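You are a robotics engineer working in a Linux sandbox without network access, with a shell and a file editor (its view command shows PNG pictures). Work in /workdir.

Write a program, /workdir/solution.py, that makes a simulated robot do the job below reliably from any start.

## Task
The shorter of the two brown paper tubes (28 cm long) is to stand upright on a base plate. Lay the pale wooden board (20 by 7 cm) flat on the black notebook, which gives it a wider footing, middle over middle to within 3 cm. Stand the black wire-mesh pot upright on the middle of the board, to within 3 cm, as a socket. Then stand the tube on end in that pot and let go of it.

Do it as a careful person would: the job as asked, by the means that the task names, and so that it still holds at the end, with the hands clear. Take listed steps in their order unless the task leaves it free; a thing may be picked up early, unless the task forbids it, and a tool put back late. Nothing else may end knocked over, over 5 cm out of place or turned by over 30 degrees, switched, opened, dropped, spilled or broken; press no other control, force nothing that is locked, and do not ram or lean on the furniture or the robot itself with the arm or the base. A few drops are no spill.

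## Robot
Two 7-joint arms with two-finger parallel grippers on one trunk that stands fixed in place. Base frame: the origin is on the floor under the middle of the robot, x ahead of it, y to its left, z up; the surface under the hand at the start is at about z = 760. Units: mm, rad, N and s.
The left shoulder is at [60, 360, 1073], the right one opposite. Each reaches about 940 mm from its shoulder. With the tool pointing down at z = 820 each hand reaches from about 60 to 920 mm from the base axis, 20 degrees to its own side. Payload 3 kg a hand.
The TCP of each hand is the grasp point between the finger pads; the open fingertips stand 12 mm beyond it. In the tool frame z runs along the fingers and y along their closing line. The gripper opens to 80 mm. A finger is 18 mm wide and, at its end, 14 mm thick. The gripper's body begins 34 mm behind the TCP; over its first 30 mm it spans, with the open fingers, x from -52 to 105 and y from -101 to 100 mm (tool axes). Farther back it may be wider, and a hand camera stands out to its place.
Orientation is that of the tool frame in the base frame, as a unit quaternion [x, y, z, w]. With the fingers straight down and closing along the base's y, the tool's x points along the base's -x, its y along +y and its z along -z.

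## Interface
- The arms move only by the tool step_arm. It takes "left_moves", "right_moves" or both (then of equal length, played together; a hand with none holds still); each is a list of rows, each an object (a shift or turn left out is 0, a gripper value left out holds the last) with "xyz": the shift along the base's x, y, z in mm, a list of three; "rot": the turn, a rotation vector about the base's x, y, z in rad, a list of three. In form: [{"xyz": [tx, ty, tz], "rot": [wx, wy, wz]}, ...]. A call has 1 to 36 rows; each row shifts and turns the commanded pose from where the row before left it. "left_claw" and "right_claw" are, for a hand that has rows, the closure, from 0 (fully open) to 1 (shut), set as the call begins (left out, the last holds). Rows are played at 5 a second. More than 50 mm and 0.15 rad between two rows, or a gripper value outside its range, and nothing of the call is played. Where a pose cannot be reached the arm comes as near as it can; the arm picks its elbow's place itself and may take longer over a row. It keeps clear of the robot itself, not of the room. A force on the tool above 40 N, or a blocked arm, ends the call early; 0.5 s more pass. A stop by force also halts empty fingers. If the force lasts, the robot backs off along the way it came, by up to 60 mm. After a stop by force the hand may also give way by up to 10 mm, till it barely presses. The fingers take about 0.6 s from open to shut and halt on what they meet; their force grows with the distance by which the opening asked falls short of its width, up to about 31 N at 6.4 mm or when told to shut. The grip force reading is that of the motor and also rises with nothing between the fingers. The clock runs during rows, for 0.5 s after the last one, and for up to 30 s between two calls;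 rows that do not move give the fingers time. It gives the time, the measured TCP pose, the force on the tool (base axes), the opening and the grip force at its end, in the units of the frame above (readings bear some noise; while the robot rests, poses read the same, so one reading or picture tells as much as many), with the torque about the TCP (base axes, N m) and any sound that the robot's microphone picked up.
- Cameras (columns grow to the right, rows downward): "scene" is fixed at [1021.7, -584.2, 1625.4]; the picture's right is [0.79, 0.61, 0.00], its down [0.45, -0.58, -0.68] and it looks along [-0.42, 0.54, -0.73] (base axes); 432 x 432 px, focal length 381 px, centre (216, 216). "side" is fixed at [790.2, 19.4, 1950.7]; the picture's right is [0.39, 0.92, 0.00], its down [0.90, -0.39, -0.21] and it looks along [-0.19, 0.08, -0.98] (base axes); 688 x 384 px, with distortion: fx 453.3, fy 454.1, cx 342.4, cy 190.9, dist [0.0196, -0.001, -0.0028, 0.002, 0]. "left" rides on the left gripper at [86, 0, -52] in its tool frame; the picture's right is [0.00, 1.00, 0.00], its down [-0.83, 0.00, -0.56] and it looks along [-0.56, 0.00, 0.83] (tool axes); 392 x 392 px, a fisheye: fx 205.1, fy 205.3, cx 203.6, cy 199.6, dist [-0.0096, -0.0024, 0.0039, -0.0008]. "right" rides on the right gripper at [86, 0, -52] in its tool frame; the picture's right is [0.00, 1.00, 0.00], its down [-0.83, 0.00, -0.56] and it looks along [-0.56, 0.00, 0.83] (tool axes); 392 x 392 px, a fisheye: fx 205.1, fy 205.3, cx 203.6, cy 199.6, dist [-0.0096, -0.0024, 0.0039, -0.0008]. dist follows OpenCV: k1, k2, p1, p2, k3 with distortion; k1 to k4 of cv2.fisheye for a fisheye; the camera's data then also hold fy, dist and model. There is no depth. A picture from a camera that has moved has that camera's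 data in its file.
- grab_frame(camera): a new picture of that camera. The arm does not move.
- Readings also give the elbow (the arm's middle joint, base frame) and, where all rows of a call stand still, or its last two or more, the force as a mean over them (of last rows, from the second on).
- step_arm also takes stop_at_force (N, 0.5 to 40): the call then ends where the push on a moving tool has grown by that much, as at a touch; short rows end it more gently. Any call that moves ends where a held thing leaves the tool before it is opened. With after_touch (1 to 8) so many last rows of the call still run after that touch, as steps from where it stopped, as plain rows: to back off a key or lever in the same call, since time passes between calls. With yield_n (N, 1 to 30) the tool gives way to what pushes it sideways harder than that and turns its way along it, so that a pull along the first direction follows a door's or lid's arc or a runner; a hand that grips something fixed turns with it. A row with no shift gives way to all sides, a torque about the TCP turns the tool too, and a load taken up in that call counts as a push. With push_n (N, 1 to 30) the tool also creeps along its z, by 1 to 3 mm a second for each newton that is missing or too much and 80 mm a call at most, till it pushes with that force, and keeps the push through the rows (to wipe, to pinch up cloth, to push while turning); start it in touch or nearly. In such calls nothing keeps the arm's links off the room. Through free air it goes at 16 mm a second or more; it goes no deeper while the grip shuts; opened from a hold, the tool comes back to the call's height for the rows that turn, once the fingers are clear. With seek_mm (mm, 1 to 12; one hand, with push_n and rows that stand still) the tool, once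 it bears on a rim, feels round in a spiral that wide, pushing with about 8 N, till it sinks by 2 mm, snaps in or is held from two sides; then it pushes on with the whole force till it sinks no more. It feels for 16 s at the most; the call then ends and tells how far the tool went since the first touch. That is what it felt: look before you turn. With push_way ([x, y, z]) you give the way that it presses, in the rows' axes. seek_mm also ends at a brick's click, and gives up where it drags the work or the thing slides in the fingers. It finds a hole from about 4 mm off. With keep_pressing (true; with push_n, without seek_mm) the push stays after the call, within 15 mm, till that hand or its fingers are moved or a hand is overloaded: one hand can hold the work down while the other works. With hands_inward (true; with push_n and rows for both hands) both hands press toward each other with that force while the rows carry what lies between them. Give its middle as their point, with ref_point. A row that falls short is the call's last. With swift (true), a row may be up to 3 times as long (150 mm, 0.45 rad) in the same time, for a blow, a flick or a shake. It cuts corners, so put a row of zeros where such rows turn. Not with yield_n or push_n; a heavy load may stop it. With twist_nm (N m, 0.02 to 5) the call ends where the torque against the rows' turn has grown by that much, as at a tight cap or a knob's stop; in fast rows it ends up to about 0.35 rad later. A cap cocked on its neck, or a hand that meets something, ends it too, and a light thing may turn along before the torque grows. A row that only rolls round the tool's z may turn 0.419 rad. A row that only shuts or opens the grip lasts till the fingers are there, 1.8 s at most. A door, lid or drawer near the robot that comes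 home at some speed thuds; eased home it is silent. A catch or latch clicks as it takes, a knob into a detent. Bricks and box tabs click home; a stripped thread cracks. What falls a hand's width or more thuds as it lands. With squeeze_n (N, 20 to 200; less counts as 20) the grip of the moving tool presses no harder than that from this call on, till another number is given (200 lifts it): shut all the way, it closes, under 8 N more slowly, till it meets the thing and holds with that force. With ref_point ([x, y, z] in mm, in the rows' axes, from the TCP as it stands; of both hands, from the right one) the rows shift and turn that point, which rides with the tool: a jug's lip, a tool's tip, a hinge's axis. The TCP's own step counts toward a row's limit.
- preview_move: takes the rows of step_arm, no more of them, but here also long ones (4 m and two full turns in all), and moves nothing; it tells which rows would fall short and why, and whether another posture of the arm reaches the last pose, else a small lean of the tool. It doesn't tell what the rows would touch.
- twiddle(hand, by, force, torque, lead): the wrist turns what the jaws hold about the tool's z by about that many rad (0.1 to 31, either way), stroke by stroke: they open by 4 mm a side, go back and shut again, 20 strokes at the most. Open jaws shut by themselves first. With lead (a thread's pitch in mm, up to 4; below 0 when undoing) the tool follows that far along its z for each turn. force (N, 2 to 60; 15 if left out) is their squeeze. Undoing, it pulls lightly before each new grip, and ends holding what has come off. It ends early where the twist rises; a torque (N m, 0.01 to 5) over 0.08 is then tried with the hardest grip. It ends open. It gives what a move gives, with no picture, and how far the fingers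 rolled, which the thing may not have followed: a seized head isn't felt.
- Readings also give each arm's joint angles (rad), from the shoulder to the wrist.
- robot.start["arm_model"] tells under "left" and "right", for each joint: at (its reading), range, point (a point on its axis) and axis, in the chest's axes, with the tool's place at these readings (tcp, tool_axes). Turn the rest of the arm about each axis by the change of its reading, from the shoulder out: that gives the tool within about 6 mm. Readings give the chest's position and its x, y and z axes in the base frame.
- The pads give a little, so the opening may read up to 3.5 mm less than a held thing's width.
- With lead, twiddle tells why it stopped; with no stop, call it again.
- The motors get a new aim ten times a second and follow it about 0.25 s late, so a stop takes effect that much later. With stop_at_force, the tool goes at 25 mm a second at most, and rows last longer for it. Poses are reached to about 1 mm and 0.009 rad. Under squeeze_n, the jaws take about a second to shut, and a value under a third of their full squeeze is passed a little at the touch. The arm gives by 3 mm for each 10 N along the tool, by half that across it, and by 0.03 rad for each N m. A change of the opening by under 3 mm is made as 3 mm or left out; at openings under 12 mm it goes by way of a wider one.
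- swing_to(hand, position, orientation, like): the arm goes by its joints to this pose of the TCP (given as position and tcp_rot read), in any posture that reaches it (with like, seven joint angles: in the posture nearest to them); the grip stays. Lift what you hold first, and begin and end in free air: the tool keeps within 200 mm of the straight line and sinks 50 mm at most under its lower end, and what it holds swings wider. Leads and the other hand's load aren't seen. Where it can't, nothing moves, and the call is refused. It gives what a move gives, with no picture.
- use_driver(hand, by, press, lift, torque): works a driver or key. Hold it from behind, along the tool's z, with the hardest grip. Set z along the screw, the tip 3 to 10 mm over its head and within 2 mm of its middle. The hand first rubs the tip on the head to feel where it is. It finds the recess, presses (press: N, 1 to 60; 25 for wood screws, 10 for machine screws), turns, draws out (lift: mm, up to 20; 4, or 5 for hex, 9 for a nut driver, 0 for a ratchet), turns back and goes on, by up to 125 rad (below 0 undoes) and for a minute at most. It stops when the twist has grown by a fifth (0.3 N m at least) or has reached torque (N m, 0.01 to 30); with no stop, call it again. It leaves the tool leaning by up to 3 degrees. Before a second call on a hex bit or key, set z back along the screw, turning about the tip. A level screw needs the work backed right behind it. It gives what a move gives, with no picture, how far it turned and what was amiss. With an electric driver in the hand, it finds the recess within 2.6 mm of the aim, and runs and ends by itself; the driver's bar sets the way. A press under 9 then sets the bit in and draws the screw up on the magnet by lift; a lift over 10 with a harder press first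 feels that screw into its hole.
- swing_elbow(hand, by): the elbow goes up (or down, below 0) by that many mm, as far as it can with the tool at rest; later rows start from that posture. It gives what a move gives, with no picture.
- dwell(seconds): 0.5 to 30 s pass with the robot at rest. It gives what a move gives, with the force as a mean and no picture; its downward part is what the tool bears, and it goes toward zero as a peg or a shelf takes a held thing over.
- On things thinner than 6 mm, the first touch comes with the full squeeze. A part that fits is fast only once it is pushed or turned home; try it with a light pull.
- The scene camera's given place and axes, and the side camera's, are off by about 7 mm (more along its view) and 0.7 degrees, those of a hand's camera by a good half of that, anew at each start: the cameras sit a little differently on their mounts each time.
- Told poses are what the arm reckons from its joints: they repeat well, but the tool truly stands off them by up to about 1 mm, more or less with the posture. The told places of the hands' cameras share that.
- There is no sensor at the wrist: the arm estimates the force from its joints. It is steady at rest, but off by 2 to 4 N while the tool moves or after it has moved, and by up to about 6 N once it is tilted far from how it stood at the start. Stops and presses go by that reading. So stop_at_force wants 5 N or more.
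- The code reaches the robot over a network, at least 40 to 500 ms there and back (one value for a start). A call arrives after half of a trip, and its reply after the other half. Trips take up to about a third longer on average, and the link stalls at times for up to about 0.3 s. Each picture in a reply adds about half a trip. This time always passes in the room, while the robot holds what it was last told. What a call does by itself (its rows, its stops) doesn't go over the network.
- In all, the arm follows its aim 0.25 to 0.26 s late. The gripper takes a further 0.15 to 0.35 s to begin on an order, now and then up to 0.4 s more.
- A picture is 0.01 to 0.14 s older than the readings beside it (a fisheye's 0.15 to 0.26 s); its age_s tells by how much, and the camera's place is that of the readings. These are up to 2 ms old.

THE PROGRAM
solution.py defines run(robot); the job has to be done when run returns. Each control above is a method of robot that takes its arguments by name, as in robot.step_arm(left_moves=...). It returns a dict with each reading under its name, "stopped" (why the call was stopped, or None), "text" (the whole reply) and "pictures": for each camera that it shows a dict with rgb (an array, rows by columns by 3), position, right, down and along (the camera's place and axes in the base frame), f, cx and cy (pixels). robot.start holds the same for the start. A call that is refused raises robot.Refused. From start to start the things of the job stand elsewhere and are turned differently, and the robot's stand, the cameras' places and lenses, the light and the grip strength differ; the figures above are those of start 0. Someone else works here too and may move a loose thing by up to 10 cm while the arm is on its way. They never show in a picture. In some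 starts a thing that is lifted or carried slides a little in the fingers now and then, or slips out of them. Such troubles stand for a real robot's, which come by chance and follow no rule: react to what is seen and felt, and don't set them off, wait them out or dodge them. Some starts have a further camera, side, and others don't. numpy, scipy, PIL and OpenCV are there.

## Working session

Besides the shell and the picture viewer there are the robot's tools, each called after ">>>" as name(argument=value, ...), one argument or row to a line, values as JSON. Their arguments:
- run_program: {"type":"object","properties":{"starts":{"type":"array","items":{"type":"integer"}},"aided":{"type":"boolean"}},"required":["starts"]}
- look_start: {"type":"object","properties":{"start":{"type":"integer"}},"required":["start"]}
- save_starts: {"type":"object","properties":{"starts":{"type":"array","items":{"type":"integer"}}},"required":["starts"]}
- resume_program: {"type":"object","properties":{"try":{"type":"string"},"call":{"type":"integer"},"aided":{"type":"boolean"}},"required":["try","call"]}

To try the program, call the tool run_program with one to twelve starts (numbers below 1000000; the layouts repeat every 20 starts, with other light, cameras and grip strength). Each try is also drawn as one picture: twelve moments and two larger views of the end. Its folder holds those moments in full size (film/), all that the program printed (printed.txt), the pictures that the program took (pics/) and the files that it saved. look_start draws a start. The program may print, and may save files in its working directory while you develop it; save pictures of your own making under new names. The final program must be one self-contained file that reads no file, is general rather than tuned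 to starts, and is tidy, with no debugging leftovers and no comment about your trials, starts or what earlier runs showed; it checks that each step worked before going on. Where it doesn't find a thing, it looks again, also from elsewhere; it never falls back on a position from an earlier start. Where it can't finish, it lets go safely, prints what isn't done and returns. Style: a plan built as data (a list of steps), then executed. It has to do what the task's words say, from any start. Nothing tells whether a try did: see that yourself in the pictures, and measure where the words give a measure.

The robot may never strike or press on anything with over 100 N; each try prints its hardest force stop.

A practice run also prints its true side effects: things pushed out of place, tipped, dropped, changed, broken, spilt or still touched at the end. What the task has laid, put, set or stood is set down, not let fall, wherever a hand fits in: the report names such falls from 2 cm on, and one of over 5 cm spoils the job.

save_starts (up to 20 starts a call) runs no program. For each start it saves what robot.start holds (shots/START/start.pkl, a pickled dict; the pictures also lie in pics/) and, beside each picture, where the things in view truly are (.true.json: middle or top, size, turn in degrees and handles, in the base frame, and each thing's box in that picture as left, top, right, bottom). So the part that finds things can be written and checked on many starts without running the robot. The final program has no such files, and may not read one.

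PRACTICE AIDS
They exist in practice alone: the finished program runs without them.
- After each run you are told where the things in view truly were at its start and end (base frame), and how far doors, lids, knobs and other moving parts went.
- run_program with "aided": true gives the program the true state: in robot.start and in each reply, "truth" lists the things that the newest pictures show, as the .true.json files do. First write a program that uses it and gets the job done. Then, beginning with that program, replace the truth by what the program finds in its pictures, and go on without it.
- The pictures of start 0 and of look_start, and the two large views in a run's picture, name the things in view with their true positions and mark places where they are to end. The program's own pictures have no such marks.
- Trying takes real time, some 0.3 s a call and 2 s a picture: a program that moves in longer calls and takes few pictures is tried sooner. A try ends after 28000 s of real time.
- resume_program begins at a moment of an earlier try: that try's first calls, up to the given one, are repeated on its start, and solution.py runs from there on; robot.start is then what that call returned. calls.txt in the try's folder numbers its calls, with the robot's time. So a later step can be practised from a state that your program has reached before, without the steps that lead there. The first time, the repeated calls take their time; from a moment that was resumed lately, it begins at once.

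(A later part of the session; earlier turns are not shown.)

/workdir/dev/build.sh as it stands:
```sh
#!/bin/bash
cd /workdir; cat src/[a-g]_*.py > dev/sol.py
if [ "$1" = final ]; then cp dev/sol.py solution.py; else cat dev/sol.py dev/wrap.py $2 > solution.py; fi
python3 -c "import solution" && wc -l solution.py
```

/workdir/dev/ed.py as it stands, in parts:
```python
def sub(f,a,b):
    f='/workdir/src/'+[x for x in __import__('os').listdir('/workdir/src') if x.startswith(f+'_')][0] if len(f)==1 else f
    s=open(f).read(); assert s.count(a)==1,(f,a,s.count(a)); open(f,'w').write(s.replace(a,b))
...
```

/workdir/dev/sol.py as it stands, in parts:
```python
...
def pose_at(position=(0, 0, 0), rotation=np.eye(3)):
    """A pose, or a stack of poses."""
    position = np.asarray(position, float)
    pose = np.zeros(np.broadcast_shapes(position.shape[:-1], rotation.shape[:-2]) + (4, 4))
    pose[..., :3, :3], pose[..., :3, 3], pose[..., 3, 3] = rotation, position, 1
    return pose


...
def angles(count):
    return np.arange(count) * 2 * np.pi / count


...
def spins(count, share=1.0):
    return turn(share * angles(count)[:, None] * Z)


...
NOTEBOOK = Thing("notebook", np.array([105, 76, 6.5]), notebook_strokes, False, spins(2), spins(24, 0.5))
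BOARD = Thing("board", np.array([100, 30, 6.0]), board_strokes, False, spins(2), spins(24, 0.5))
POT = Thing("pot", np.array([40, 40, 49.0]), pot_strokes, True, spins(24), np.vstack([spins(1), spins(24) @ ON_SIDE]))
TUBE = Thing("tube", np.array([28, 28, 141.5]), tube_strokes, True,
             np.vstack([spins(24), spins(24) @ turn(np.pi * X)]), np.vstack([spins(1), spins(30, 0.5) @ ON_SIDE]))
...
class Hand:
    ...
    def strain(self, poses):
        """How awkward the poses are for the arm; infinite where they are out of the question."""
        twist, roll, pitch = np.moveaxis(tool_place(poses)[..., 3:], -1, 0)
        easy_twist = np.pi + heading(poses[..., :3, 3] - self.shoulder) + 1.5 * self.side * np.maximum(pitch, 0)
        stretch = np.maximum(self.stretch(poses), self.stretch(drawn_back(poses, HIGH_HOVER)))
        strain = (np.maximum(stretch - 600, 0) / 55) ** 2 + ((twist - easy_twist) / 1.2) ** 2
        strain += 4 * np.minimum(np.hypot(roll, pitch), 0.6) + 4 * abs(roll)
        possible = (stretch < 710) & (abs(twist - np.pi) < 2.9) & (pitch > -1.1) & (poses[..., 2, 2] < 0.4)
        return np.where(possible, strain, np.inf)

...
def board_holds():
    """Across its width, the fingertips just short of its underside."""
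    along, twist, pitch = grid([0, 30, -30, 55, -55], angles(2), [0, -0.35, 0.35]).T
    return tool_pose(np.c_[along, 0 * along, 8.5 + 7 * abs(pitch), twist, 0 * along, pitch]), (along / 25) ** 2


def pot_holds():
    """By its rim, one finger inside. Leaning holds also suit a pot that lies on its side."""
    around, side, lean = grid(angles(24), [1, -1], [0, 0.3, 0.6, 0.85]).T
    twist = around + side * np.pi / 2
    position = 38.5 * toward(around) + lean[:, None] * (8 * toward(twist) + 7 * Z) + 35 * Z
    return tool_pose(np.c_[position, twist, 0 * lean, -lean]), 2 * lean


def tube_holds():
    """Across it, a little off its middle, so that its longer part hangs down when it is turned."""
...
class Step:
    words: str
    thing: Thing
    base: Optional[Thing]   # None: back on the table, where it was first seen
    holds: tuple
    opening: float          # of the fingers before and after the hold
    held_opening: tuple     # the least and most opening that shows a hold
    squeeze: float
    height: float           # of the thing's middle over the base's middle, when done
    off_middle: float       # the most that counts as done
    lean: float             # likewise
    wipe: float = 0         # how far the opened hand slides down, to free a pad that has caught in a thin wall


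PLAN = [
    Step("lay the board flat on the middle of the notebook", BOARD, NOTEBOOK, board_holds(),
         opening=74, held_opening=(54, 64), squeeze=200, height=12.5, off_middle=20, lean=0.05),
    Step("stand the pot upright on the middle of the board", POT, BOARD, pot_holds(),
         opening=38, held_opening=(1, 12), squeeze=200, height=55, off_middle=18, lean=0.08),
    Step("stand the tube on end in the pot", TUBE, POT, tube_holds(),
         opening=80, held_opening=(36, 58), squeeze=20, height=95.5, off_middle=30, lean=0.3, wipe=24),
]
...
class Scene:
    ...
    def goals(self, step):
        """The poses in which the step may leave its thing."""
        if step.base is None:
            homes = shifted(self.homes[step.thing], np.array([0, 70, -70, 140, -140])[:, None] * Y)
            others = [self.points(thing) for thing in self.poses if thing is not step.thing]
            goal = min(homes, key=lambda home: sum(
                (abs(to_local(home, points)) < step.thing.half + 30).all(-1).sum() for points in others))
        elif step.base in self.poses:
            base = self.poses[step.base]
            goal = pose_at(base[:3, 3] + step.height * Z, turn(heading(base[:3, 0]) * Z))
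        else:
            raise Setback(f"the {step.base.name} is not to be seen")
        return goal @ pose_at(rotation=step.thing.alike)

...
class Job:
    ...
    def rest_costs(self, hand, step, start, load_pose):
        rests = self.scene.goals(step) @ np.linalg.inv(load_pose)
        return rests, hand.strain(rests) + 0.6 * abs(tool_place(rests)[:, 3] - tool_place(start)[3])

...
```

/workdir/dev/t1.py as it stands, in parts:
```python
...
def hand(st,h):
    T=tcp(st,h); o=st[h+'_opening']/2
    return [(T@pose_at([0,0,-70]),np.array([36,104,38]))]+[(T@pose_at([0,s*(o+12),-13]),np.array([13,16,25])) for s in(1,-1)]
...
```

View /workdir/runs/018_start3/film.png

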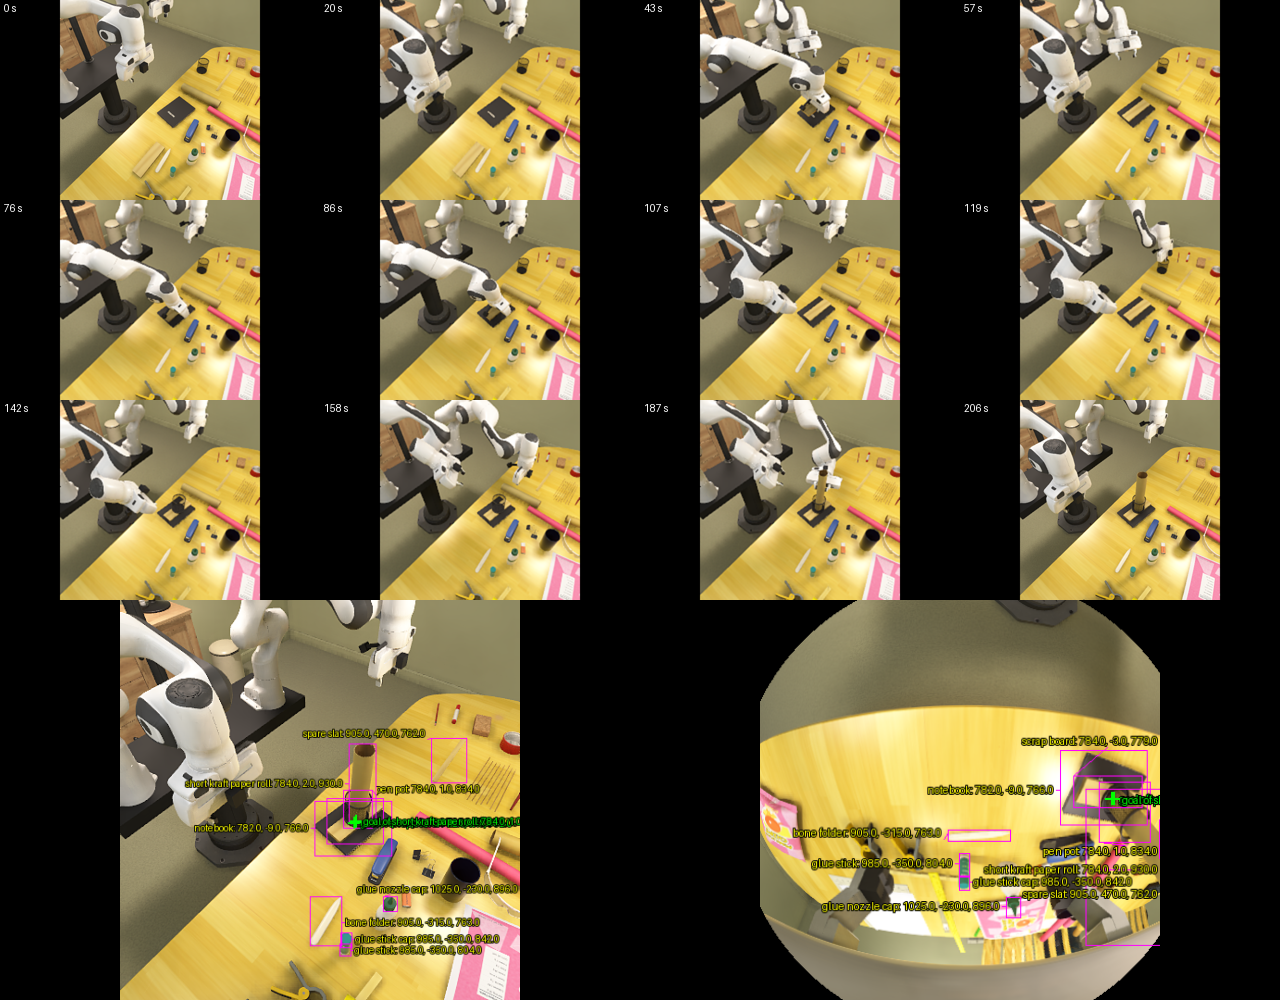

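```bash
cd /workdir && cat dev/ed.py && cat dev/mock.py && cp -r src old/src_018
```

```text
def sub(f,a,b):
    f='/workdir/src/'+[x for x in __import__('os').listdir('/workdir/src') if x.startswith(f+'_')][0] if len(f)==1 else f
    s=open(f).read(); assert s.count(a)==1,(f,a,s.count(a)); open(f,'w').write(s.replace(a,b))
def between(f,a,b,new):
    f='/workdir/src/'+[x for x in __import__('os').listdir('/workdir/src') if x.startswith(f+'_')][0] if len(f)==1 else f
    s=open(f).read(); assert s.count(a)==1,(f,a,s.count(a)); i=s.index(a); j=s.index(b,i+1) if b else len(s); open(f,'w').write(s[:i]+new+s[j:])
"""kinematic mock: tests the planner's logic with true poses. mock.py [jitter] starts..."""
import sys, pickle, json, glob, time, io, contextlib, numpy as np
sys.path.insert(0,'/workdir/dev')
import sol
from sol import *
NM = {NOTEBOOK: 'notebook', BOARD: 'scrap board', POT: 'pen pot', TUBE: 'short kraft paper roll'}
def layout(s):
    T={}
    for f in glob.glob(f'/workdir/shots/{s%20}/pics/*.true.json'):
        d=json.load(open(f)); d=d if isinstance(d,list) else d.get('things',d)
        for t in d: T[t['name']]=t
    P={}
    for th,n in NM.items():
        t=T[n]; yaw=np.radians(t['yaw'])+(np.pi/2 if th is NOTEBOOK else 0)
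        P[th]=pose_at(t['centre'],turn(yaw*Z)@(ON_SIDE if th is TUBE else np.eye(3)))
    return P
class Mock:
    class Refused(Exception): pass
    def __init__(s,start,P):
        st=pickle.load(open(f'/workdir/shots/{start%20}/start.pkl','rb'))
        s.start={k:v for k,v in st.items() if k!='pictures'}; s.rd=dict(s.start); s.P=P; s.held={}; s.rows=0; s.log=[]
    def T(s,h): return pose_at(s.rd[h+'_position'],Rotation.from_quat(s.rd[h+'_tcp_rot']).as_matrix())
    def support(s,th):
        z=TABLE_Z;p=s.P[th][:3,3]
        for o,dz in ((NOTEBOOK,6.5),(BOARD,6),(POT,-46)):
            if o is not th and THINGS.index(o)<THINGS.index(th) and (abs(to_local(s.P[o],p)[:2])<o.half[:2]).all(): z=max(z,s.P[o][2,3]+dz)
        return z
    def step_arm(s,**kw):
        h='left' if 'left_moves' in kw else 'right'; T=s.T(h); s.rd['stopped']=None
        if h+'_claw' in kw:
            op=80*(1-kw[h+'_claw']); s.rd[h+'_opening']=op
            if op<1:
                th=min(s.P,key=lambda t:length(to_world(s.P[t],t.points())-T[:3,3]).min()+30*(t is NOTEBOOK))
                s.held[h]=(th,np.linalg.inv(T)@s.P[th]); s.rd[h+'_opening']={BOARD:59,POT:4,TUBE:45,NOTEBOOK:0}[th]
            else: s.held.pop(h,None)
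        for r in kw[h+'_moves']:
            assert length(np.array(r.get('xyz',[0,0,0])))<=50 and length(np.array(r.get('rot',[0,0,0])))<=0.15
            T=moved(T,np.r_[r.get('xyz',[0,0,0]),r.get('rot',[0,0,0])]); s.rows+=1
            if h in s.held:
                th,rel=s.held[h]; s.P[th]=T@rel
                if 'stop_at_force' in kw and th.bottom(s.P[th])<s.support(th)-0.1:
                    T=shifted(T,(s.support(th)-th.bottom(s.P[th]))*Z); s.P[th]=T@rel
                    s.rd['stopped']='as much as was asked'; break
        s.rd[h+'_position']=T[:3,3]; s.rd[h+'_tcp_rot']=Rotation.from_matrix(T[:3,:3]).as_quat()
        s.log.append((h,np.round(tool_place(T)*[1,1,1,57.3,57.3,57.3]).astype(int).tolist()))
        return dict(s.rd)
    def preview_move(s,**kw): return {'text':'ok'}
class Pic:
    def __init__(s,eye): s.eye=eye
M=None
rng=np.random.default_rng(0)
def find(self,thing,pictures):
    if any(t is thing for t,_ in M.held.values()): return False
    self.note(thing,shifted(M.P[thing],rng.normal(size=3)*[.7,.7,0]),min(length(p.eye-M.P[thing][:3,3]) for p in pictures)); return True
Scene.find=find; Scene.find_load=lambda *a,**k:None; Scene.steady=lambda *a:None
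Hand.calibrate_camera=lambda s:None; Hand.picture=lambda s:Pic(to_world(s.pose,CAMERA_IN_TOOL[None])[0])
def jitter(P,rng):
    th=THINGS[rng.integers(4)]
    for _ in range(100):
        a=rng.uniform(0,7); p=moved(P[th],np.r_[rng.uniform(40,100)*toward(np.float64(a)),0,0,rng.uniform(-.4,.4)])
        pts=to_world(p,th.points())
        if 540<p[0,3]<870 and all(length(pts[:,None,:2]-to_world(P[o],o.points())[None,:,:2]).min()>15 for o in P if o is not th):
            P[th]=p; return th.name
def one(s,verbose=False):
    global M
    P=layout(s); j=jitter(P,np.random.default_rng(s)) if s>=20 else None
    P0={t.name:np.round(np.r_[p[:2,3],np.degrees(heading(p[:3,2 if t is TUBE else 0]))]).astype(int).tolist() for t,p in P.items()}
    M=Mock(s,P); out=io.StringIO(); t0=time.time()
    with contextlib.redirect_stdout(out): run(M)
    L=out.getvalue().splitlines(); bad=[l for l in L if not l.startswith(('Next','Done'))]
    return s,j,len(L),M.rows,round(time.time()-t0,1),sorted(set(bad)),(P0 if bad else ''),(M.log if verbose else '')
if __name__=='__main__':
    from multiprocessing import Pool
    sol.ROUNDS=6
    a=sys.argv[1:]
    S=range(int(a[0]),int(a[1])) if len(a)==2 else [int(a[0])]
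    if len(S)==1:
        r=one(S[0],True); print(r[:-1]); [print(l) for l in r[-1]]
    else:
        with Pool(2) as p:
            R=p.map(one,S,1)
        for r in R:
            if r[5] or len(S)<=20: print(*r)
        print(sum(bool(r[5]) for r in R),'of',len(R),'with setbacks; mean rows',np.mean([r[3] for r in R]),'cpu',np.mean([r[4] for r in R]))
```

```bash
cd /workdir && cat dev/refind.py dev/show.py; cat dev/x_stick.py | head -40; du -sh runs; df -h /workdir | tail -1
```

```text
"""re-run logged finds with the current code: refind.py run [indices]"""
import sys, pickle, time, numpy as np
sys.path.insert(0,'/workdir/dev')
from sol import *
import sol
TH={t.name:t for t in THINGS}
NM = {'notebook': 'notebook', 'board': 'scrap board', 'pot': 'pen pot', 'tube': 'short kraft paper roll'}
def setup(pics, rec):
    kind,name,ids,st,pose=rec
    rd=dict(pics[ids[-1]][3])
    hands=[Hand(None,rd,'left',1),Hand(None,rd,'right',-1)]
    for h,(cs,ld,lp) in zip(hands,st['hands']):
        h.camera_shift=cs; h.load=TH.get(ld); h.load_pose=lp
    sc=Scene(hands); sc.poses={TH[k]:v for k,v in st['poses'].items()}; sc.seen_from={TH[k]:v for k,v in st['seen'].items()}
    P=[]
    for i in ids:
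        h=hands[pics[i][0]=='right']; P.append(Picture(pics[i][1],h.pose[:3,:3]@h.camera_shift))
    return sc,hands,P,pics[ids[-1]][2].get(NM[name])
fits=[]
f0=sol.fit
def fit(*a):
    r=f0(*a); fits.append(r[1]); return r
sol.fit=fit
if __name__=='__main__':
    pics,finds=pickle.load(open(sys.argv[1]+'/log2.pkl','rb'))
    for k in map(int,sys.argv[2:]):
        rec=finds[k]; sc,hands,P,tr=setup(pics,rec); th=TH[rec[1]]; fits.clear(); t0=time.time()
        if rec[0]=='find': r=sc.find(th,P); p=sc.poses.get(th)
        else:
            h=[h for h in hands if h.load][0]; r=sc.find_load(h,P); p=h.pose@h.load_pose
        print(k,rec[0],rec[1],rec[2],r,np.round(fits,2),None if p is None else (np.round(p[:3,3]),np.round(p[:3,3]-tr['centre'],1)),'%.1fs'%(time.time()-t0))
import sys, pickle, numpy as np, cv2
sys.path.insert(0,'/workdir/dev')
from sol import *
TH={t.name:t for t in THINGS}
def draw(pic, thing, pose, col, img, k):
    eyes=to_local(pose,pic.eye)[None]
    for cue,pts,tan in thing.strokes(eyes):
        pts=np.broadcast_to(pts,(1,)+pts.shape[-2:])[0]
        seen=(to_world(pose,pts)-pic.eye)@pic.axes.T
        u,v=pic.pixels(seen)
        for a,b in zip(u,v):
            if abs(a)<2000 and abs(b)<2000: cv2.circle(img,(int(a*k+k/2),int(b*k+k/2)),2 if tan is not None else 1,col,-1)
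def picture(pics,i,st):
    cam,d,truth,rd=pics[i]
    R=Rotation.from_quat(rd[cam+'_tcp_rot']).as_matrix()
    return Picture(d,R@st['hands'][cam=='right'][0])
if __name__=='__main__':
    pics,finds=pickle.load(open(sys.argv[1]+'/log2.pkl','rb'))
    out=[];k=2
    for i in map(int,sys.argv[2:]):
        img=cv2.resize(pics[i][1]['rgb'],None,fx=k,fy=k,interpolation=cv2.INTER_CUBIC)
        for kind,name,ids,st,pose in finds:
            if i in ids and pose is not None:
                draw(picture(pics,i,st),TH[name],pose,dict(notebook=(0,255,0),board=(255,0,0),pot=(0,255,255),tube=(0,0,255))[name],img,k)
        cv2.putText(img,'%d %s'%(i,pics[i][0]),(5,20),0,0.7,(255,0,255),2)
        out.append(img)
    n=2 if len(out)<=4 else 3
    while len(out)%n and len(out)>1: out.append(0*out[0])
    im=np.vstack([np.hstack(out[i:i+n]) for i in range(0,len(out),n)])
    if n==3: im=cv2.resize(im,None,fx=0.7,fy=0.7,interpolation=cv2.INTER_AREA)
    cv2.imwrite('/tmp/show.png',im[...,::-1])

def run(robot):
    _Log.out = open('res.txt', 'w'); R = _Proxy(robot); out = open('x.txt', 'w')
    rd = dict(robot.start); h = Hand(R, rd, 'left', 1); rng = np.random.default_rng(SEED)
    R.grab_frame(camera='right'); R.grab_frame(camera='left')
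    T = lambda n='short kraft paper roll': np.array(_Log.truth[n]['centre'], float)
    p0 = h.play; stops = []
    def play(*a, **k):
        try: return p0(*a, **k)
        except Setback as e: stops.append(_Log.calls); return True
    h.play = play
    home = T('pen pot')
    for k in range(N):
        ask, sq = METHODS[k % len(METHODS)]; stops.clear()
        c = T(); tw = np.radians(275 + rng.uniform(-18, 18)); off = rng.uniform(0, 7)
        g = drawn_back(tool_pose([*(c + 22 * Z), tw, 0, np.pi / 2]), off)
        h.move([g], pace=20, **({'opening': 60} if ask else {}))
        h.set_fingers(ask, squeeze_n=sq); op = h.opening; f = rd['left_finger_force']
        to = T('pen pot') - c; to[2] = 0; e = home - T('pen pot'); to += np.clip(e, -6, 6) * [1, 1, 0] * (length(e) > 6) * 2
        g = shifted(g, to)
        h.move([shifted(g, 6 * Z)], pace=5); c1 = T()
        t = h.move([shifted(g, -8 * Z)], pace=2, stop_at_force=6); c2 = T(); dz = h.pose[2, 3] - g[2, 3]; op2 = h.opening
        h.set_fingers(80); d = to_local(h.pose, T()) - to_local(h.pose, c2)
        print(ask, 'off %.1f op %.1f %.1f f %.0f lift %.0f touch %s dz %.1f moved' % (off, op, op2, f, c1[2] - c[2], t, dz), _r(d), 'STUCK' if abs(d[1]) > 6 else '', stops or '', file=out, flush=True)
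        if abs(d[1]) > 6:
            p = h.pose
            for j in range(3):
                c3 = T(); h.move([shifted(drawn_back(p, 5), -25 * Z)], pace=4); c4 = T(); h.move([drawn_back(p, 16)], pace=4)
                print('    cure: dragged', _r(c4 - c3), _r(T() - c4), _Log.truth['short kraft paper roll']['tilt'], file=out, flush=True)
                if length(T() - c4) < 5: break
                h.move([p], pace=4)
SEED, N, METHODS = 2, 90, [(0, 20), (47, 200), (45, 200)]
1.1G	runs
/dev/vda        252G  2.6G   79G   4% /
```

```bash
cd /workdir && python3 - <<'E'
import sys; sys.path.insert(0,'dev')
from ed import *
sub('d',"strain = (np.maximum(stretch - 600, 0) / 55) ** 2 +","strain = (np.maximum(stretch - 595, 0) / 55) ** 3 +")
sub('e',"""    holds: tuple
""","""    holds: tuple
    turns: tuple            # the ways that it may be turned on its base, and their costs
""")
sub('e',"""BOARD, NOTEBOOK, board_holds(),
""","""BOARD, NOTEBOOK, board_holds(),
         turns=(spins(12), 14 * abs(np.sin(angles(12))) ** 0.5),
""")
sub('e',"""POT, BOARD, pot_holds(),
""","""POT, BOARD, pot_holds(), turns=(POT.alike, 0),
""")
sub('e',"""TUBE, POT, tube_holds(),
""","""TUBE, POT, tube_holds(), turns=(TUBE.alike, 0),
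""")
sub('f',"return goal @ pose_at(rotation=step.thing.alike)","return goal @ pose_at(rotation=step.turns[0])")
sub('g',"return rests, hand.strain(rests) + 0.6 *","return rests, step.turns[1] + hand.strain(rests) + 0.6 *")
E
dev/build.sh dev; export OMP_NUM_THREADS=1 OPENBLAS_NUM_THREADS=1; time timeout 500 python3 dev/mock.py 0 300
```

```text
1032 solution.py
0 of 300 with setbacks; mean rows 498.4266666666667 cpu 0.5209999999999999
real	1m19.525s
user	2m32.660s
sys	0m4.081s
```

>>> run_program(
  starts=[33,34,35,36,37,39,26,50],
  aided=true,
)

```text
start 33: the program ran to its end; ended at 163 s after 83 calls; force stops 0; side effects: none; picture: runs/019_start33/film.png
truly, at the start (base frame, mm): scrap board middle [744.0, -286.0, 766.0], turned 90.0 degrees; notebook middle [731.0, -22.0, 766.0], turned -10.0 degrees; pen pot middle [627.0, 453.0, 809.0], turned -52.0 degrees; short kraft paper roll middle [698.0, 208.0, 788.0], turned -3.0 degrees; glue nozzle cap middle [975.0, -230.0, 896.0], turned -110.0 degrees; glue stick cap middle [935.0, -350.0, 842.0], turned -70.0 degrees; bone folder middle [855.0, -315.0, 763.0], turned 96.0 degrees; stapler arm middle [885.0, -78.0, 801.0], turned to -0.0 degrees (shut 0.0, open 9.0)
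truly, at the end (base frame, mm): scrap board middle [734.0, -24.0, 779.0], turned 79.0 degrees; notebook middle [731.0, -22.0, 766.0], turned -10.0 degrees; pen pot middle [734.0, -25.0, 834.0], turned -63.0 degrees; short kraft paper roll middle [735.0, -25.0, 931.0], turned 167.0 degrees; glue stick cap middle [935.0, -350.0, 842.0], turned -70.0 degrees; bone folder middle [855.0, -315.0, 763.0], turned 96.0 degrees; glue nozzle cap middle [975.0, -230.0, 896.0], turned -110.0 degrees; glue stick middle [935.0, -350.0, 804.0], turned -70.0 degrees; spare slat middle [855.0, 470.0, 762.0], turned 91.0 degrees; spring clamp arm middle [917.0, -470.0, 773.0], turned to -0.0 degrees (shut 0.0, open 36.0); white glue bottle middle [975.0, -230.0, 823.0], turned -110.0 degrees; spring clamp middle [914.0, -501.0, 773.0], turned 2.0 degrees; stapler arm middle [885.0, -78.0, 801.0], turned to -0.0 degrees (shut 0.0, open 9.0)
truly, parts that move: stapler arm turns from 0 (shut) to 9 (open) degrees: -0 at the start, -0 to -0 on the way, -0 at the end; spring clamp arm turns from 0 (shut) to 36 (open) degrees: -0 at the start, -0 to -0 on the way, -0 at the end; spring clamp arm turns from 0 (shut) to 36 (open) degrees: -0 at the start, -0 to -0 on the way, -0 at the end; spring clamp arm turns from 0 (shut) to 36 (open) degrees: -0 at the start, -0 to -0 on the way, -0 at the end; binder clip handle turns from 0 (shut) to 42 (open) degrees: -0 at the start, -0 to -0 on the way, -0 at the end; binder clip handle turns from 0 (shut) to 42 (open) degrees: -0 at the start, -0 to -0 on the way, -0 at the end; left glasses arm turns from 0 (shut) to 72 (open) degrees: 0 at the start, 0 to 0 on the way, 0 at the end
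Done.

start 34: the program ran to its end; ended at 180 s after 90 calls; force stops 0; side effects: none; picture: runs/019_start34/film.png
truly, at the start (base frame, mm): scrap board middle [665.0, -320.0, 766.0], turned 90.0 degrees; notebook middle [730.0, -28.0, 766.0], turned 110.0 degrees; pen pot middle [747.0, 473.0, 809.0], turned -59.0 degrees; short kraft paper roll middle [771.0, 167.0, 788.0], turned 172.0 degrees
truly, at the end (base frame, mm): scrap board middle [732.0, -26.0, 779.0], turned 21.0 degrees; notebook middle [730.0, -28.0, 766.0], turned 110.0 degrees; pen pot middle [732.0, -24.0, 834.0], turned -64.0 degrees; short kraft paper roll middle [731.0, -24.0, 930.0], turned -136.0 degrees; bone folder middle [905.0, -315.0, 763.0], turned 96.0 degrees; glue stick cap middle [985.0, -350.0, 842.0], turned -70.0 degrees; spare slat middle [905.0, 470.0, 762.0], turned 91.0 degrees; glue nozzle cap middle [1025.0, -230.0, 896.0], turned -110.0 degrees; glue stick middle [985.0, -350.0, 804.0], turned -70.0 degrees
truly, parts that move: spring clamp arm turns from 0 (shut) to 36 (open) degrees: -0 at the start, -0 to -0 on the way, -0 at the end; spring clamp arm turns from 0 (shut) to 36 (open) degrees: -0 at the start, -0 to -0 on the way, -0 at the end; stapler arm turns from 0 (shut) to 9 (open) degrees: -0 at the start, -0 to -0 on the way, -0 at the end; binder clip handle turns from 0 (shut) to 42 (open) degrees: -0 at the start, -0 to -0 on the way, -0 at the end; binder clip handle turns from 0 (shut) to 42 (open) degrees: -0 at the start, -0 to -0 on the way, -0 at the end; binder clip handle turns from 0 (shut) to 42 (open) degrees: -0 at the start, -0 to -0 on the way, -0 at the end
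Done.

start 35: the program ran to its end; ended at 165 s after 85 calls; force stops 0; side effects: none; picture: runs/019_start35/film.png
truly, at the start (base frame, mm): scrap board middle [727.0, -351.0, 766.0], turned 90.0 degrees; notebook middle [666.0, -95.0, 766.0], turned -82.0 degrees; pen pot middle [693.0, 387.0, 809.0], turned -119.0 degrees; short kraft paper roll middle [741.0, 140.0, 788.0], turned -140.0 degrees
truly, at the end (base frame, mm): scrap board middle [664.0, -97.0, 779.0], turned 8.0 degrees; notebook middle [666.0, -95.0, 766.0], turned -82.0 degrees; pen pot middle [664.0, -98.0, 834.0], turned -123.0 degrees; short kraft paper roll middle [661.0, -100.0, 930.0], turned -150.0 degrees; glue stick cap middle [935.0, -350.0, 842.0], turned -70.0 degrees; bone folder middle [855.0, -315.0, 763.0], turned 96.0 degrees; glue nozzle cap middle [975.0, -230.0, 896.0], turned -110.0 degrees; glue stick middle [935.0, -350.0, 804.0], turned -70.0 degrees; spare slat middle [855.0, 470.0, 762.0], turned 91.0 degrees; spring clamp arm middle [917.0, -470.0, 773.0], turned to -0.0 degrees (shut 0.0, open 36.0); white glue bottle middle [975.0, -230.0, 823.0], turned -110.0 degrees; spring clamp middle [914.0, -501.0, 773.0], turned 2.0 degrees; stapler arm middle [885.0, -78.0, 801.0], turned to -0.0 degrees (shut 0.0, open 9.0)
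truly, parts that move: spring clamp arm turns from 0 (shut) to 36 (open) degrees: -0 at the start, -0 to -0 on the way, -0 at the end; stapler arm turns from 0 (shut) to 9 (open) degrees: -0 at the start, -0 to -0 on the way, -0 at the end; spring clamp arm turns from 0 (shut) to 36 (open) degrees: -0 at the start, -0 to -0 on the way, -0 at the end; spring clamp arm turns from 0 (shut) to 36 (open) degrees: -0 at the start, -0 to -0 on the way, -0 at the end; binder clip handle turns from 0 (shut) to 42 (open) degrees: -0 at the start, -0 to -0 on the way, -0 at the end; binder clip handle turns from 0 (shut) to 42 (open) degrees: -0 at the start, -0 to -0 on the way, -0 at the end; left glasses arm turns from 0 (shut) to 72 (open) degrees: 0 at the start, 0 to 0 on the way, 0 at the end; binder clip handle turns from 0 (shut) to 42 (open) degrees: -0 at the start, -0 to -0 on the way, -0 at the end
Done.

start 36: the program ran to its end; ended at 179 s after 100 calls; force stops 0; side effects: none; picture: runs/019_start36/film.png
truly, at the start (base frame, mm): scrap board middle [542.0, -319.0, 766.0], turned 90.0 degrees; notebook middle [623.0, 21.0, 766.0], turned 71.0 degrees; pen pot middle [679.0, 378.0, 809.0], turned -33.0 degrees; short kraft paper roll middle [740.0, 190.0, 788.0], turned -180.0 degrees; glue nozzle cap middle [925.0, -230.0, 896.0], turned -110.0 degrees; stapler arm middle [835.0, -78.0, 801.0], turned to -0.0 degrees (shut 0.0, open 9.0); glue stick cap middle [885.0, -350.0, 842.0], turned -70.0 degrees; bone folder middle [805.0, -315.0, 763.0], turned 96.0 degrees; stapler middle [835.0, -80.0, 776.0], turned 98.0 degrees; glue stick middle [885.0, -350.0, 804.0], turned -70.0 degrees; white glue bottle middle [925.0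, -230.0, 823.0], turned -110.0 degrees
truly, at the end (base frame, mm): scrap board middle [622.0, 24.0, 779.0], turned 160.0 degrees; notebook middle [623.0, 21.0, 766.0], turned 71.0 degrees; pen pot middle [620.0, 25.0, 834.0], turned -38.0 degrees; short kraft paper roll middle [618.0, 28.0, 930.0], turned -150.0 degrees; glue stick cap middle [885.0, -350.0, 842.0], turned -70.0 degrees; glue nozzle cap middle [925.0, -230.0, 896.0], turned -110.0 degrees; bone folder middle [805.0, -315.0, 763.0], turned 96.0 degrees; glue stick middle [885.0, -350.0, 804.0], turned -70.0 degrees; spare slat middle [805.0, 470.0, 762.0], turned 91.0 degrees; spring clamp arm middle [867.0, -470.0, 773.0], turned to -0.0 degrees (shut 0.0, open 36.0); white glue bottle middle [925.0, -230.0, 823.0], turned -110.0 degrees; spring clamp middle [864.0, -501.0, 773.0], turned 2.0 degrees; stapler arm middle [835.0, -78.0, 801.0], turned to -0.0 degrees (shut 0.0, open 9.0); bamboo skewer middle [924.0, 460.0, 761.0], turned 90.0 degrees; spring clamp arm middle [841.0, -589.0, 773.0], turned to -0.0 degrees (shut 0.0, open 36.0); bamboo skewer middle [939.0, 441.0, 761.0], turned 89.0 degrees
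truly, parts that move: stapler arm turns from 0 (shut) to 9 (open) degrees: -0 at the start, -0 to -0 on the way, -0 at the end; spring clamp arm turns from 0 (shut) to 36 (open) degrees: -0 at the start, -0 to -0 on the way, -0 at the end; spring clamp arm turns from 0 (shut) to 36 (open) degrees: -0 at the start, -0 to -0 on the way, -0 at the end; binder clip handle turns from 0 (shut) to 42 (open) degrees: -0 at the start, -0 to -0 on the way, -0 at the end; binder clip handle turns from 0 (shut) to 42 (open) degrees: -0 at the start, -0 to -0 on the way, -0 at the end; binder clip handle turns from 0 (shut) to 42 (open) degrees: -0 at the start, -0 to -0 on the way, -0 at the end; left glasses arm turns from 0 (shut) to 72 (open) degrees: 0 at the start, 0 to 0 on the way, 0 at the end
Setback: the pot is not where it was seen before.
Done.

start 37: the program ran to its end; ended at 173 s after 95 calls; force stops 0; side effects: none; picture: runs/019_start37/film.png
truly, at the start (base frame, mm): scrap board middle [615.0, -298.0, 766.0], turned 90.0 degrees; notebook middle [608.0, -19.0, 766.0], turned 59.0 degrees; pen pot middle [646.0, 371.0, 809.0], turned 118.0 degrees; short kraft paper roll middle [718.0, 232.0, 788.0], turned -16.0 degrees; glue nozzle cap middle [925.0, -230.0, 896.0], turned -110.0 degrees; bone folder middle [805.0, -315.0, 763.0], turned 96.0 degrees; glue stick cap middle [885.0, -350.0, 842.0], turned -70.0 degrees; stapler arm middle [835.0, -78.0, 801.0], turned to -0.0 degrees (shut 0.0, open 9.0); glue stick middle [885.0, -350.0, 804.0], turned -70.0 degrees; stapler middle [835.0, -80.0, 776.0], turned 98.0 degrees; white glue bottle middle [925.0, -230.0, 823.0], turned -110.0 degrees
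truly, at the end (base frame, mm): scrap board middle [605.0, -18.0, 779.0], turned 149.0 degrees; notebook middle [608.0, -19.0, 766.0], turned 59.0 degrees; pen pot middle [604.0, -22.0, 834.0], turned 119.0 degrees; short kraft paper roll middle [600.0, -28.0, 931.0], turned 36.0 degrees; glue stick cap middle [885.0, -350.0, 842.0], turned -70.0 degrees; glue nozzle cap middle [925.0, -230.0, 896.0], turned -110.0 degrees; bone folder middle [805.0, -315.0, 763.0], turned 96.0 degrees; glue stick middle [885.0, -350.0, 804.0], turned -70.0 degrees; spare slat middle [805.0, 470.0, 762.0], turned 91.0 degrees; spring clamp arm middle [867.0, -470.0, 773.0], turned to -0.0 degrees (shut 0.0, open 36.0); white glue bottle middle [925.0, -230.0, 823.0], turned -110.0 degrees; spring clamp middle [864.0, -501.0, 773.0], turned 2.0 degrees; stapler arm middle [835.0, -78.0, 801.0], turned to -0.0 degrees (shut 0.0, open 9.0); bamboo skewer middle [924.0, 460.0, 761.0], turned 90.0 degrees; spring clamp arm middle [841.0, -589.0, 773.0], turned to -0.0 degrees (shut 0.0, open 36.0); bamboo skewer middle [939.0, 441.0, 761.0], turned 89.0 degrees
truly, parts that move: stapler arm turns from 0 (shut) to 9 (open) degrees: -0 at the start, -0 to -0 on the way, -0 at the end; spring clamp arm turns from 0 (shut) to 36 (open) degrees: -0 at the start, -0 to -0 on the way, -0 at the end; spring clamp arm turns from 0 (shut) to 36 (open) degrees: -0 at the start, -0 to -0 on the way, -0 at the end; binder clip handle turns from 0 (shut) to 42 (open) degrees: -0 at the start, -0 to -0 on the way, -0 at the end; binder clip handle turns from 0 (shut) to 42 (open) degrees: -0 at the start, -0 to -0 on the way, -0 at the end; binder clip handle turns from 0 (shut) to 42 (open) degrees: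 -0 at the start, -0 to -0 on the way, -0 at the end
Done.

start 39: the program ran to its end; ended at 344 s after 186 calls; force stops 0; side effects: none; picture: runs/019_start39/film.png
truly, at the start (base frame, mm): scrap board middle [703.0, -348.0, 766.0], turned 90.0 degrees; notebook middle [639.0, 13.0, 766.0], turned -116.0 degrees; pen pot middle [676.0, 423.0, 809.0], turned 96.0 degrees; short kraft paper roll middle [740.0, 240.0, 788.0], turned -180.0 degrees
truly, at the end (base frame, mm): scrap board middle [639.0, 13.0, 779.0], turned 154.0 degrees; notebook middle [639.0, 13.0, 766.0], turned -116.0 degrees; pen pot middle [637.0, 14.0, 834.0], turned 93.0 degrees; short kraft paper roll middle [636.0, 16.0, 930.0], turned -155.0 degrees; glue stick cap middle [885.0, -300.0, 842.0], turned -70.0 degrees; bone folder middle [805.0, -265.0, 763.0], turned 96.0 degrees; glue stick middle [885.0, -300.0, 804.0], turned -70.0 degrees; glue nozzle cap middle [925.0, -180.0, 896.0], turned -110.0 degrees; spring clamp arm middle [867.0, -420.0, 773.0], turned to -0.0 degrees (shut 0.0, open 36.0); spring clamp middle [864.0, -451.0, 773.0], turned 2.0 degrees; spare slat middle [805.0, 520.0, 762.0], turned 91.0 degrees; spring clamp arm middle [841.0, -539.0, 773.0], turned to -0.0 degrees (shut 0.0, open 36.0); white glue bottle middle [925.0, -180.0, 823.0], turned -110.0 degrees; spring clamp middle [839.0, -570.0, 773.0], turned 4.0 degrees
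truly, parts that move: spring clamp arm turns from 0 (shut) to 36 (open) degrees: -0 at the start, -0 to -0 on the way, -0 at the end; spring clamp arm turns from 0 (shut) to 36 (open) degrees: -0 at the start, -0 to -0 on the way, -0 at the end; stapler arm turns from 0 (shut) to 9 (open) degrees: -0 at the start, -0 to -0 on the way, -0 at the end; binder clip handle turns from 0 (shut) to 42 (open) degrees: -0 at the start, -0 to -0 on the way, -0 at the end; binder clip handle turns from 0 (shut) to 42 (open) degrees: -0 at the start, -0 to -0 on the way, -0 at the end; left glasses arm turns from 0 (shut) to 72 (open) degrees: 0 at the start, 0 to 0 on the way, 0 at the end; binder clip handle turns from 0 (shut) to 42 (open) degrees: -0 at the start, -0 to -0 on the way, -0 at the end; spring clamp arm turns from 0 (shut) to 36 (open) degrees: -0 at the start, -0 to -0 on the way, -0 at the end
Setback: the pot is no longer in its place.
Setback: the pot is not to be seen.
Done.

start 26: the program ran to its end; ended at 176 s after 90 calls; force stops 0; side effects: none; picture: runs/019_start26/film.png
truly, at the start (base frame, mm): scrap board middle [670.0, -321.0, 766.0], turned 90.0 degrees; notebook middle [695.0, -68.0, 766.0], turned -153.0 degrees; pen pot middle [721.0, 297.0, 809.0], turned -62.0 degrees; short kraft paper roll middle [790.0, 190.0, 788.0], turned -180.0 degrees; spare slat middle [855.0, 470.0, 762.0], turned 91.0 degrees
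truly, at the end (base frame, mm): scrap board middle [695.0, -67.0, 779.0], turned 118.0 degrees; notebook middle [695.0, -68.0, 766.0], turned -153.0 degrees; pen pot middle [695.0, -67.0, 834.0], turned -59.0 degrees; short kraft paper roll middle [693.0, -66.0, 930.0], turned -146.0 degrees; glue stick cap middle [935.0, -350.0, 842.0], turned -70.0 degrees; bone folder middle [855.0, -315.0, 763.0], turned 96.0 degrees; glue nozzle cap middle [975.0, -230.0, 896.0], turned -110.0 degrees; glue stick middle [935.0, -350.0, 804.0], turned -70.0 degrees; spare slat middle [855.0, 470.0, 762.0], turned 91.0 degrees; spring clamp arm middle [917.0, -470.0, 773.0], turned to -0.0 degrees (shut 0.0, open 36.0); white glue bottle middle [975.0, -230.0, 823.0], turned -110.0 degrees; spring clamp middle [914.0, -501.0, 773.0], turned 2.0 degrees; stapler arm middle [885.0, -79.0, 801.0], turned to -0.0 degrees (shut 0.0, open 9.0)
truly, parts that move: spring clamp arm turns from 0 (shut) to 36 (open) degrees: -0 at the start, -0 to -0 on the way, -0 at the end; stapler arm turns from 0 (shut) to 9 (open) degrees: -0 at the start, -0 to -0 on the way, -0 at the end; spring clamp arm turns from 0 (shut) to 36 (open) degrees: -0 at the start, -0 to -0 on the way, -0 at the end; spring clamp arm turns from 0 (shut) to 36 (open) degrees: -0 at the start, -0 to -0 on the way, -0 at the end; binder clip handle turns from 0 (shut) to 42 (open) degrees: -0 at the start, -0 to -0 on the way, -0 at the end; binder clip handle turns from 0 (shut) to 42 (open) degrees: -0 at the start, -0 to -0 on the way, -0 at the end; binder clip handle turns from 0 (shut) to 42 (open) degrees: -0 at the start, -0 to -0 on the way, -0 at the end; left glasses arm turns from 0 (shut) to 72 (open) degrees: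 0 at the start, 0 to 0 on the way, 0 at the end
Done.

start 50: the program ran to its end; ended at 164 s after 94 calls; force stops 0; side effects: none; picture: runs/019_start50/film.png
truly, at the start (base frame, mm): scrap board middle [628.0, -359.0, 766.0], turned 90.0 degrees; notebook middle [651.0, -21.0, 766.0], turned 104.0 degrees; pen pot middle [713.0, 348.0, 809.0], turned -153.0 degrees; short kraft paper roll middle [790.0, 140.0, 788.0], turned -180.0 degrees; spare slat middle [855.0, 420.0, 762.0], turned 91.0 degrees
truly, at the end (base frame, mm): scrap board middle [649.0, -20.0, 779.0], turned 14.0 degrees; notebook middle [651.0, -21.0, 766.0], turned 104.0 degrees; pen pot middle [639.0, -24.0, 834.0], turned -160.0 degrees; short kraft paper roll middle [636.0, -27.0, 930.0], turned -159.0 degrees; glue stick cap middle [935.0, -400.0, 842.0], turned -70.0 degrees; bone folder middle [855.0, -365.0, 763.0], turned 96.0 degrees; glue nozzle cap middle [975.0, -280.0, 896.0], turned -110.0 degrees; spare slat middle [855.0, 420.0, 762.0], turned 91.0 degrees; glue stick middle [935.0, -400.0, 804.0], turned -70.0 degrees; stapler arm middle [885.0, -129.0, 801.0], turned to -0.0 degrees (shut 0.0, open 9.0); white glue bottle middle [975.0, -280.0, 823.0], turned -110.0 degrees; spring clamp arm middle [917.0, -520.0, 773.0], turned to -0.0 degrees (shut 0.0, open 36.0); pencil middle [690.0, 660.0, 764.0], turned 110.0 degrees
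truly, parts that move: stapler arm turns from 0 (shut) to 9 (open) degrees: -0 at the start, -0 to -0 on the way, -0 at the end; spring clamp arm turns from 0 (shut) to 36 (open) degrees: -0 at the start, -0 to -0 on the way, -0 at the end; spring clamp arm turns from 0 (shut) to 36 (open) degrees: -0 at the start, -0 to -0 on the way, -0 at the end; spring clamp arm turns from 0 (shut) to 36 (open) degrees: -0 at the start, -0 to -0 on the way, -0 at the end; binder clip handle turns from 0 (shut) to 42 (open) degrees: -0 at the start, -0 to -0 on the way, -0 at the end; binder clip handle turns from 0 (shut) to 42 (open) degrees: -0 at the start, -0 to -0 on the way, -0 at the end; left glasses arm turns from 0 (shut) to 72 (open) degrees: 0 at the start, 0 to 0 on the way, 0 at the end; binder clip handle turns from 0 (shut) to 42 (open) degrees: -0 at the start, -0 to -0 on the way, -0 at the end
Done.
```

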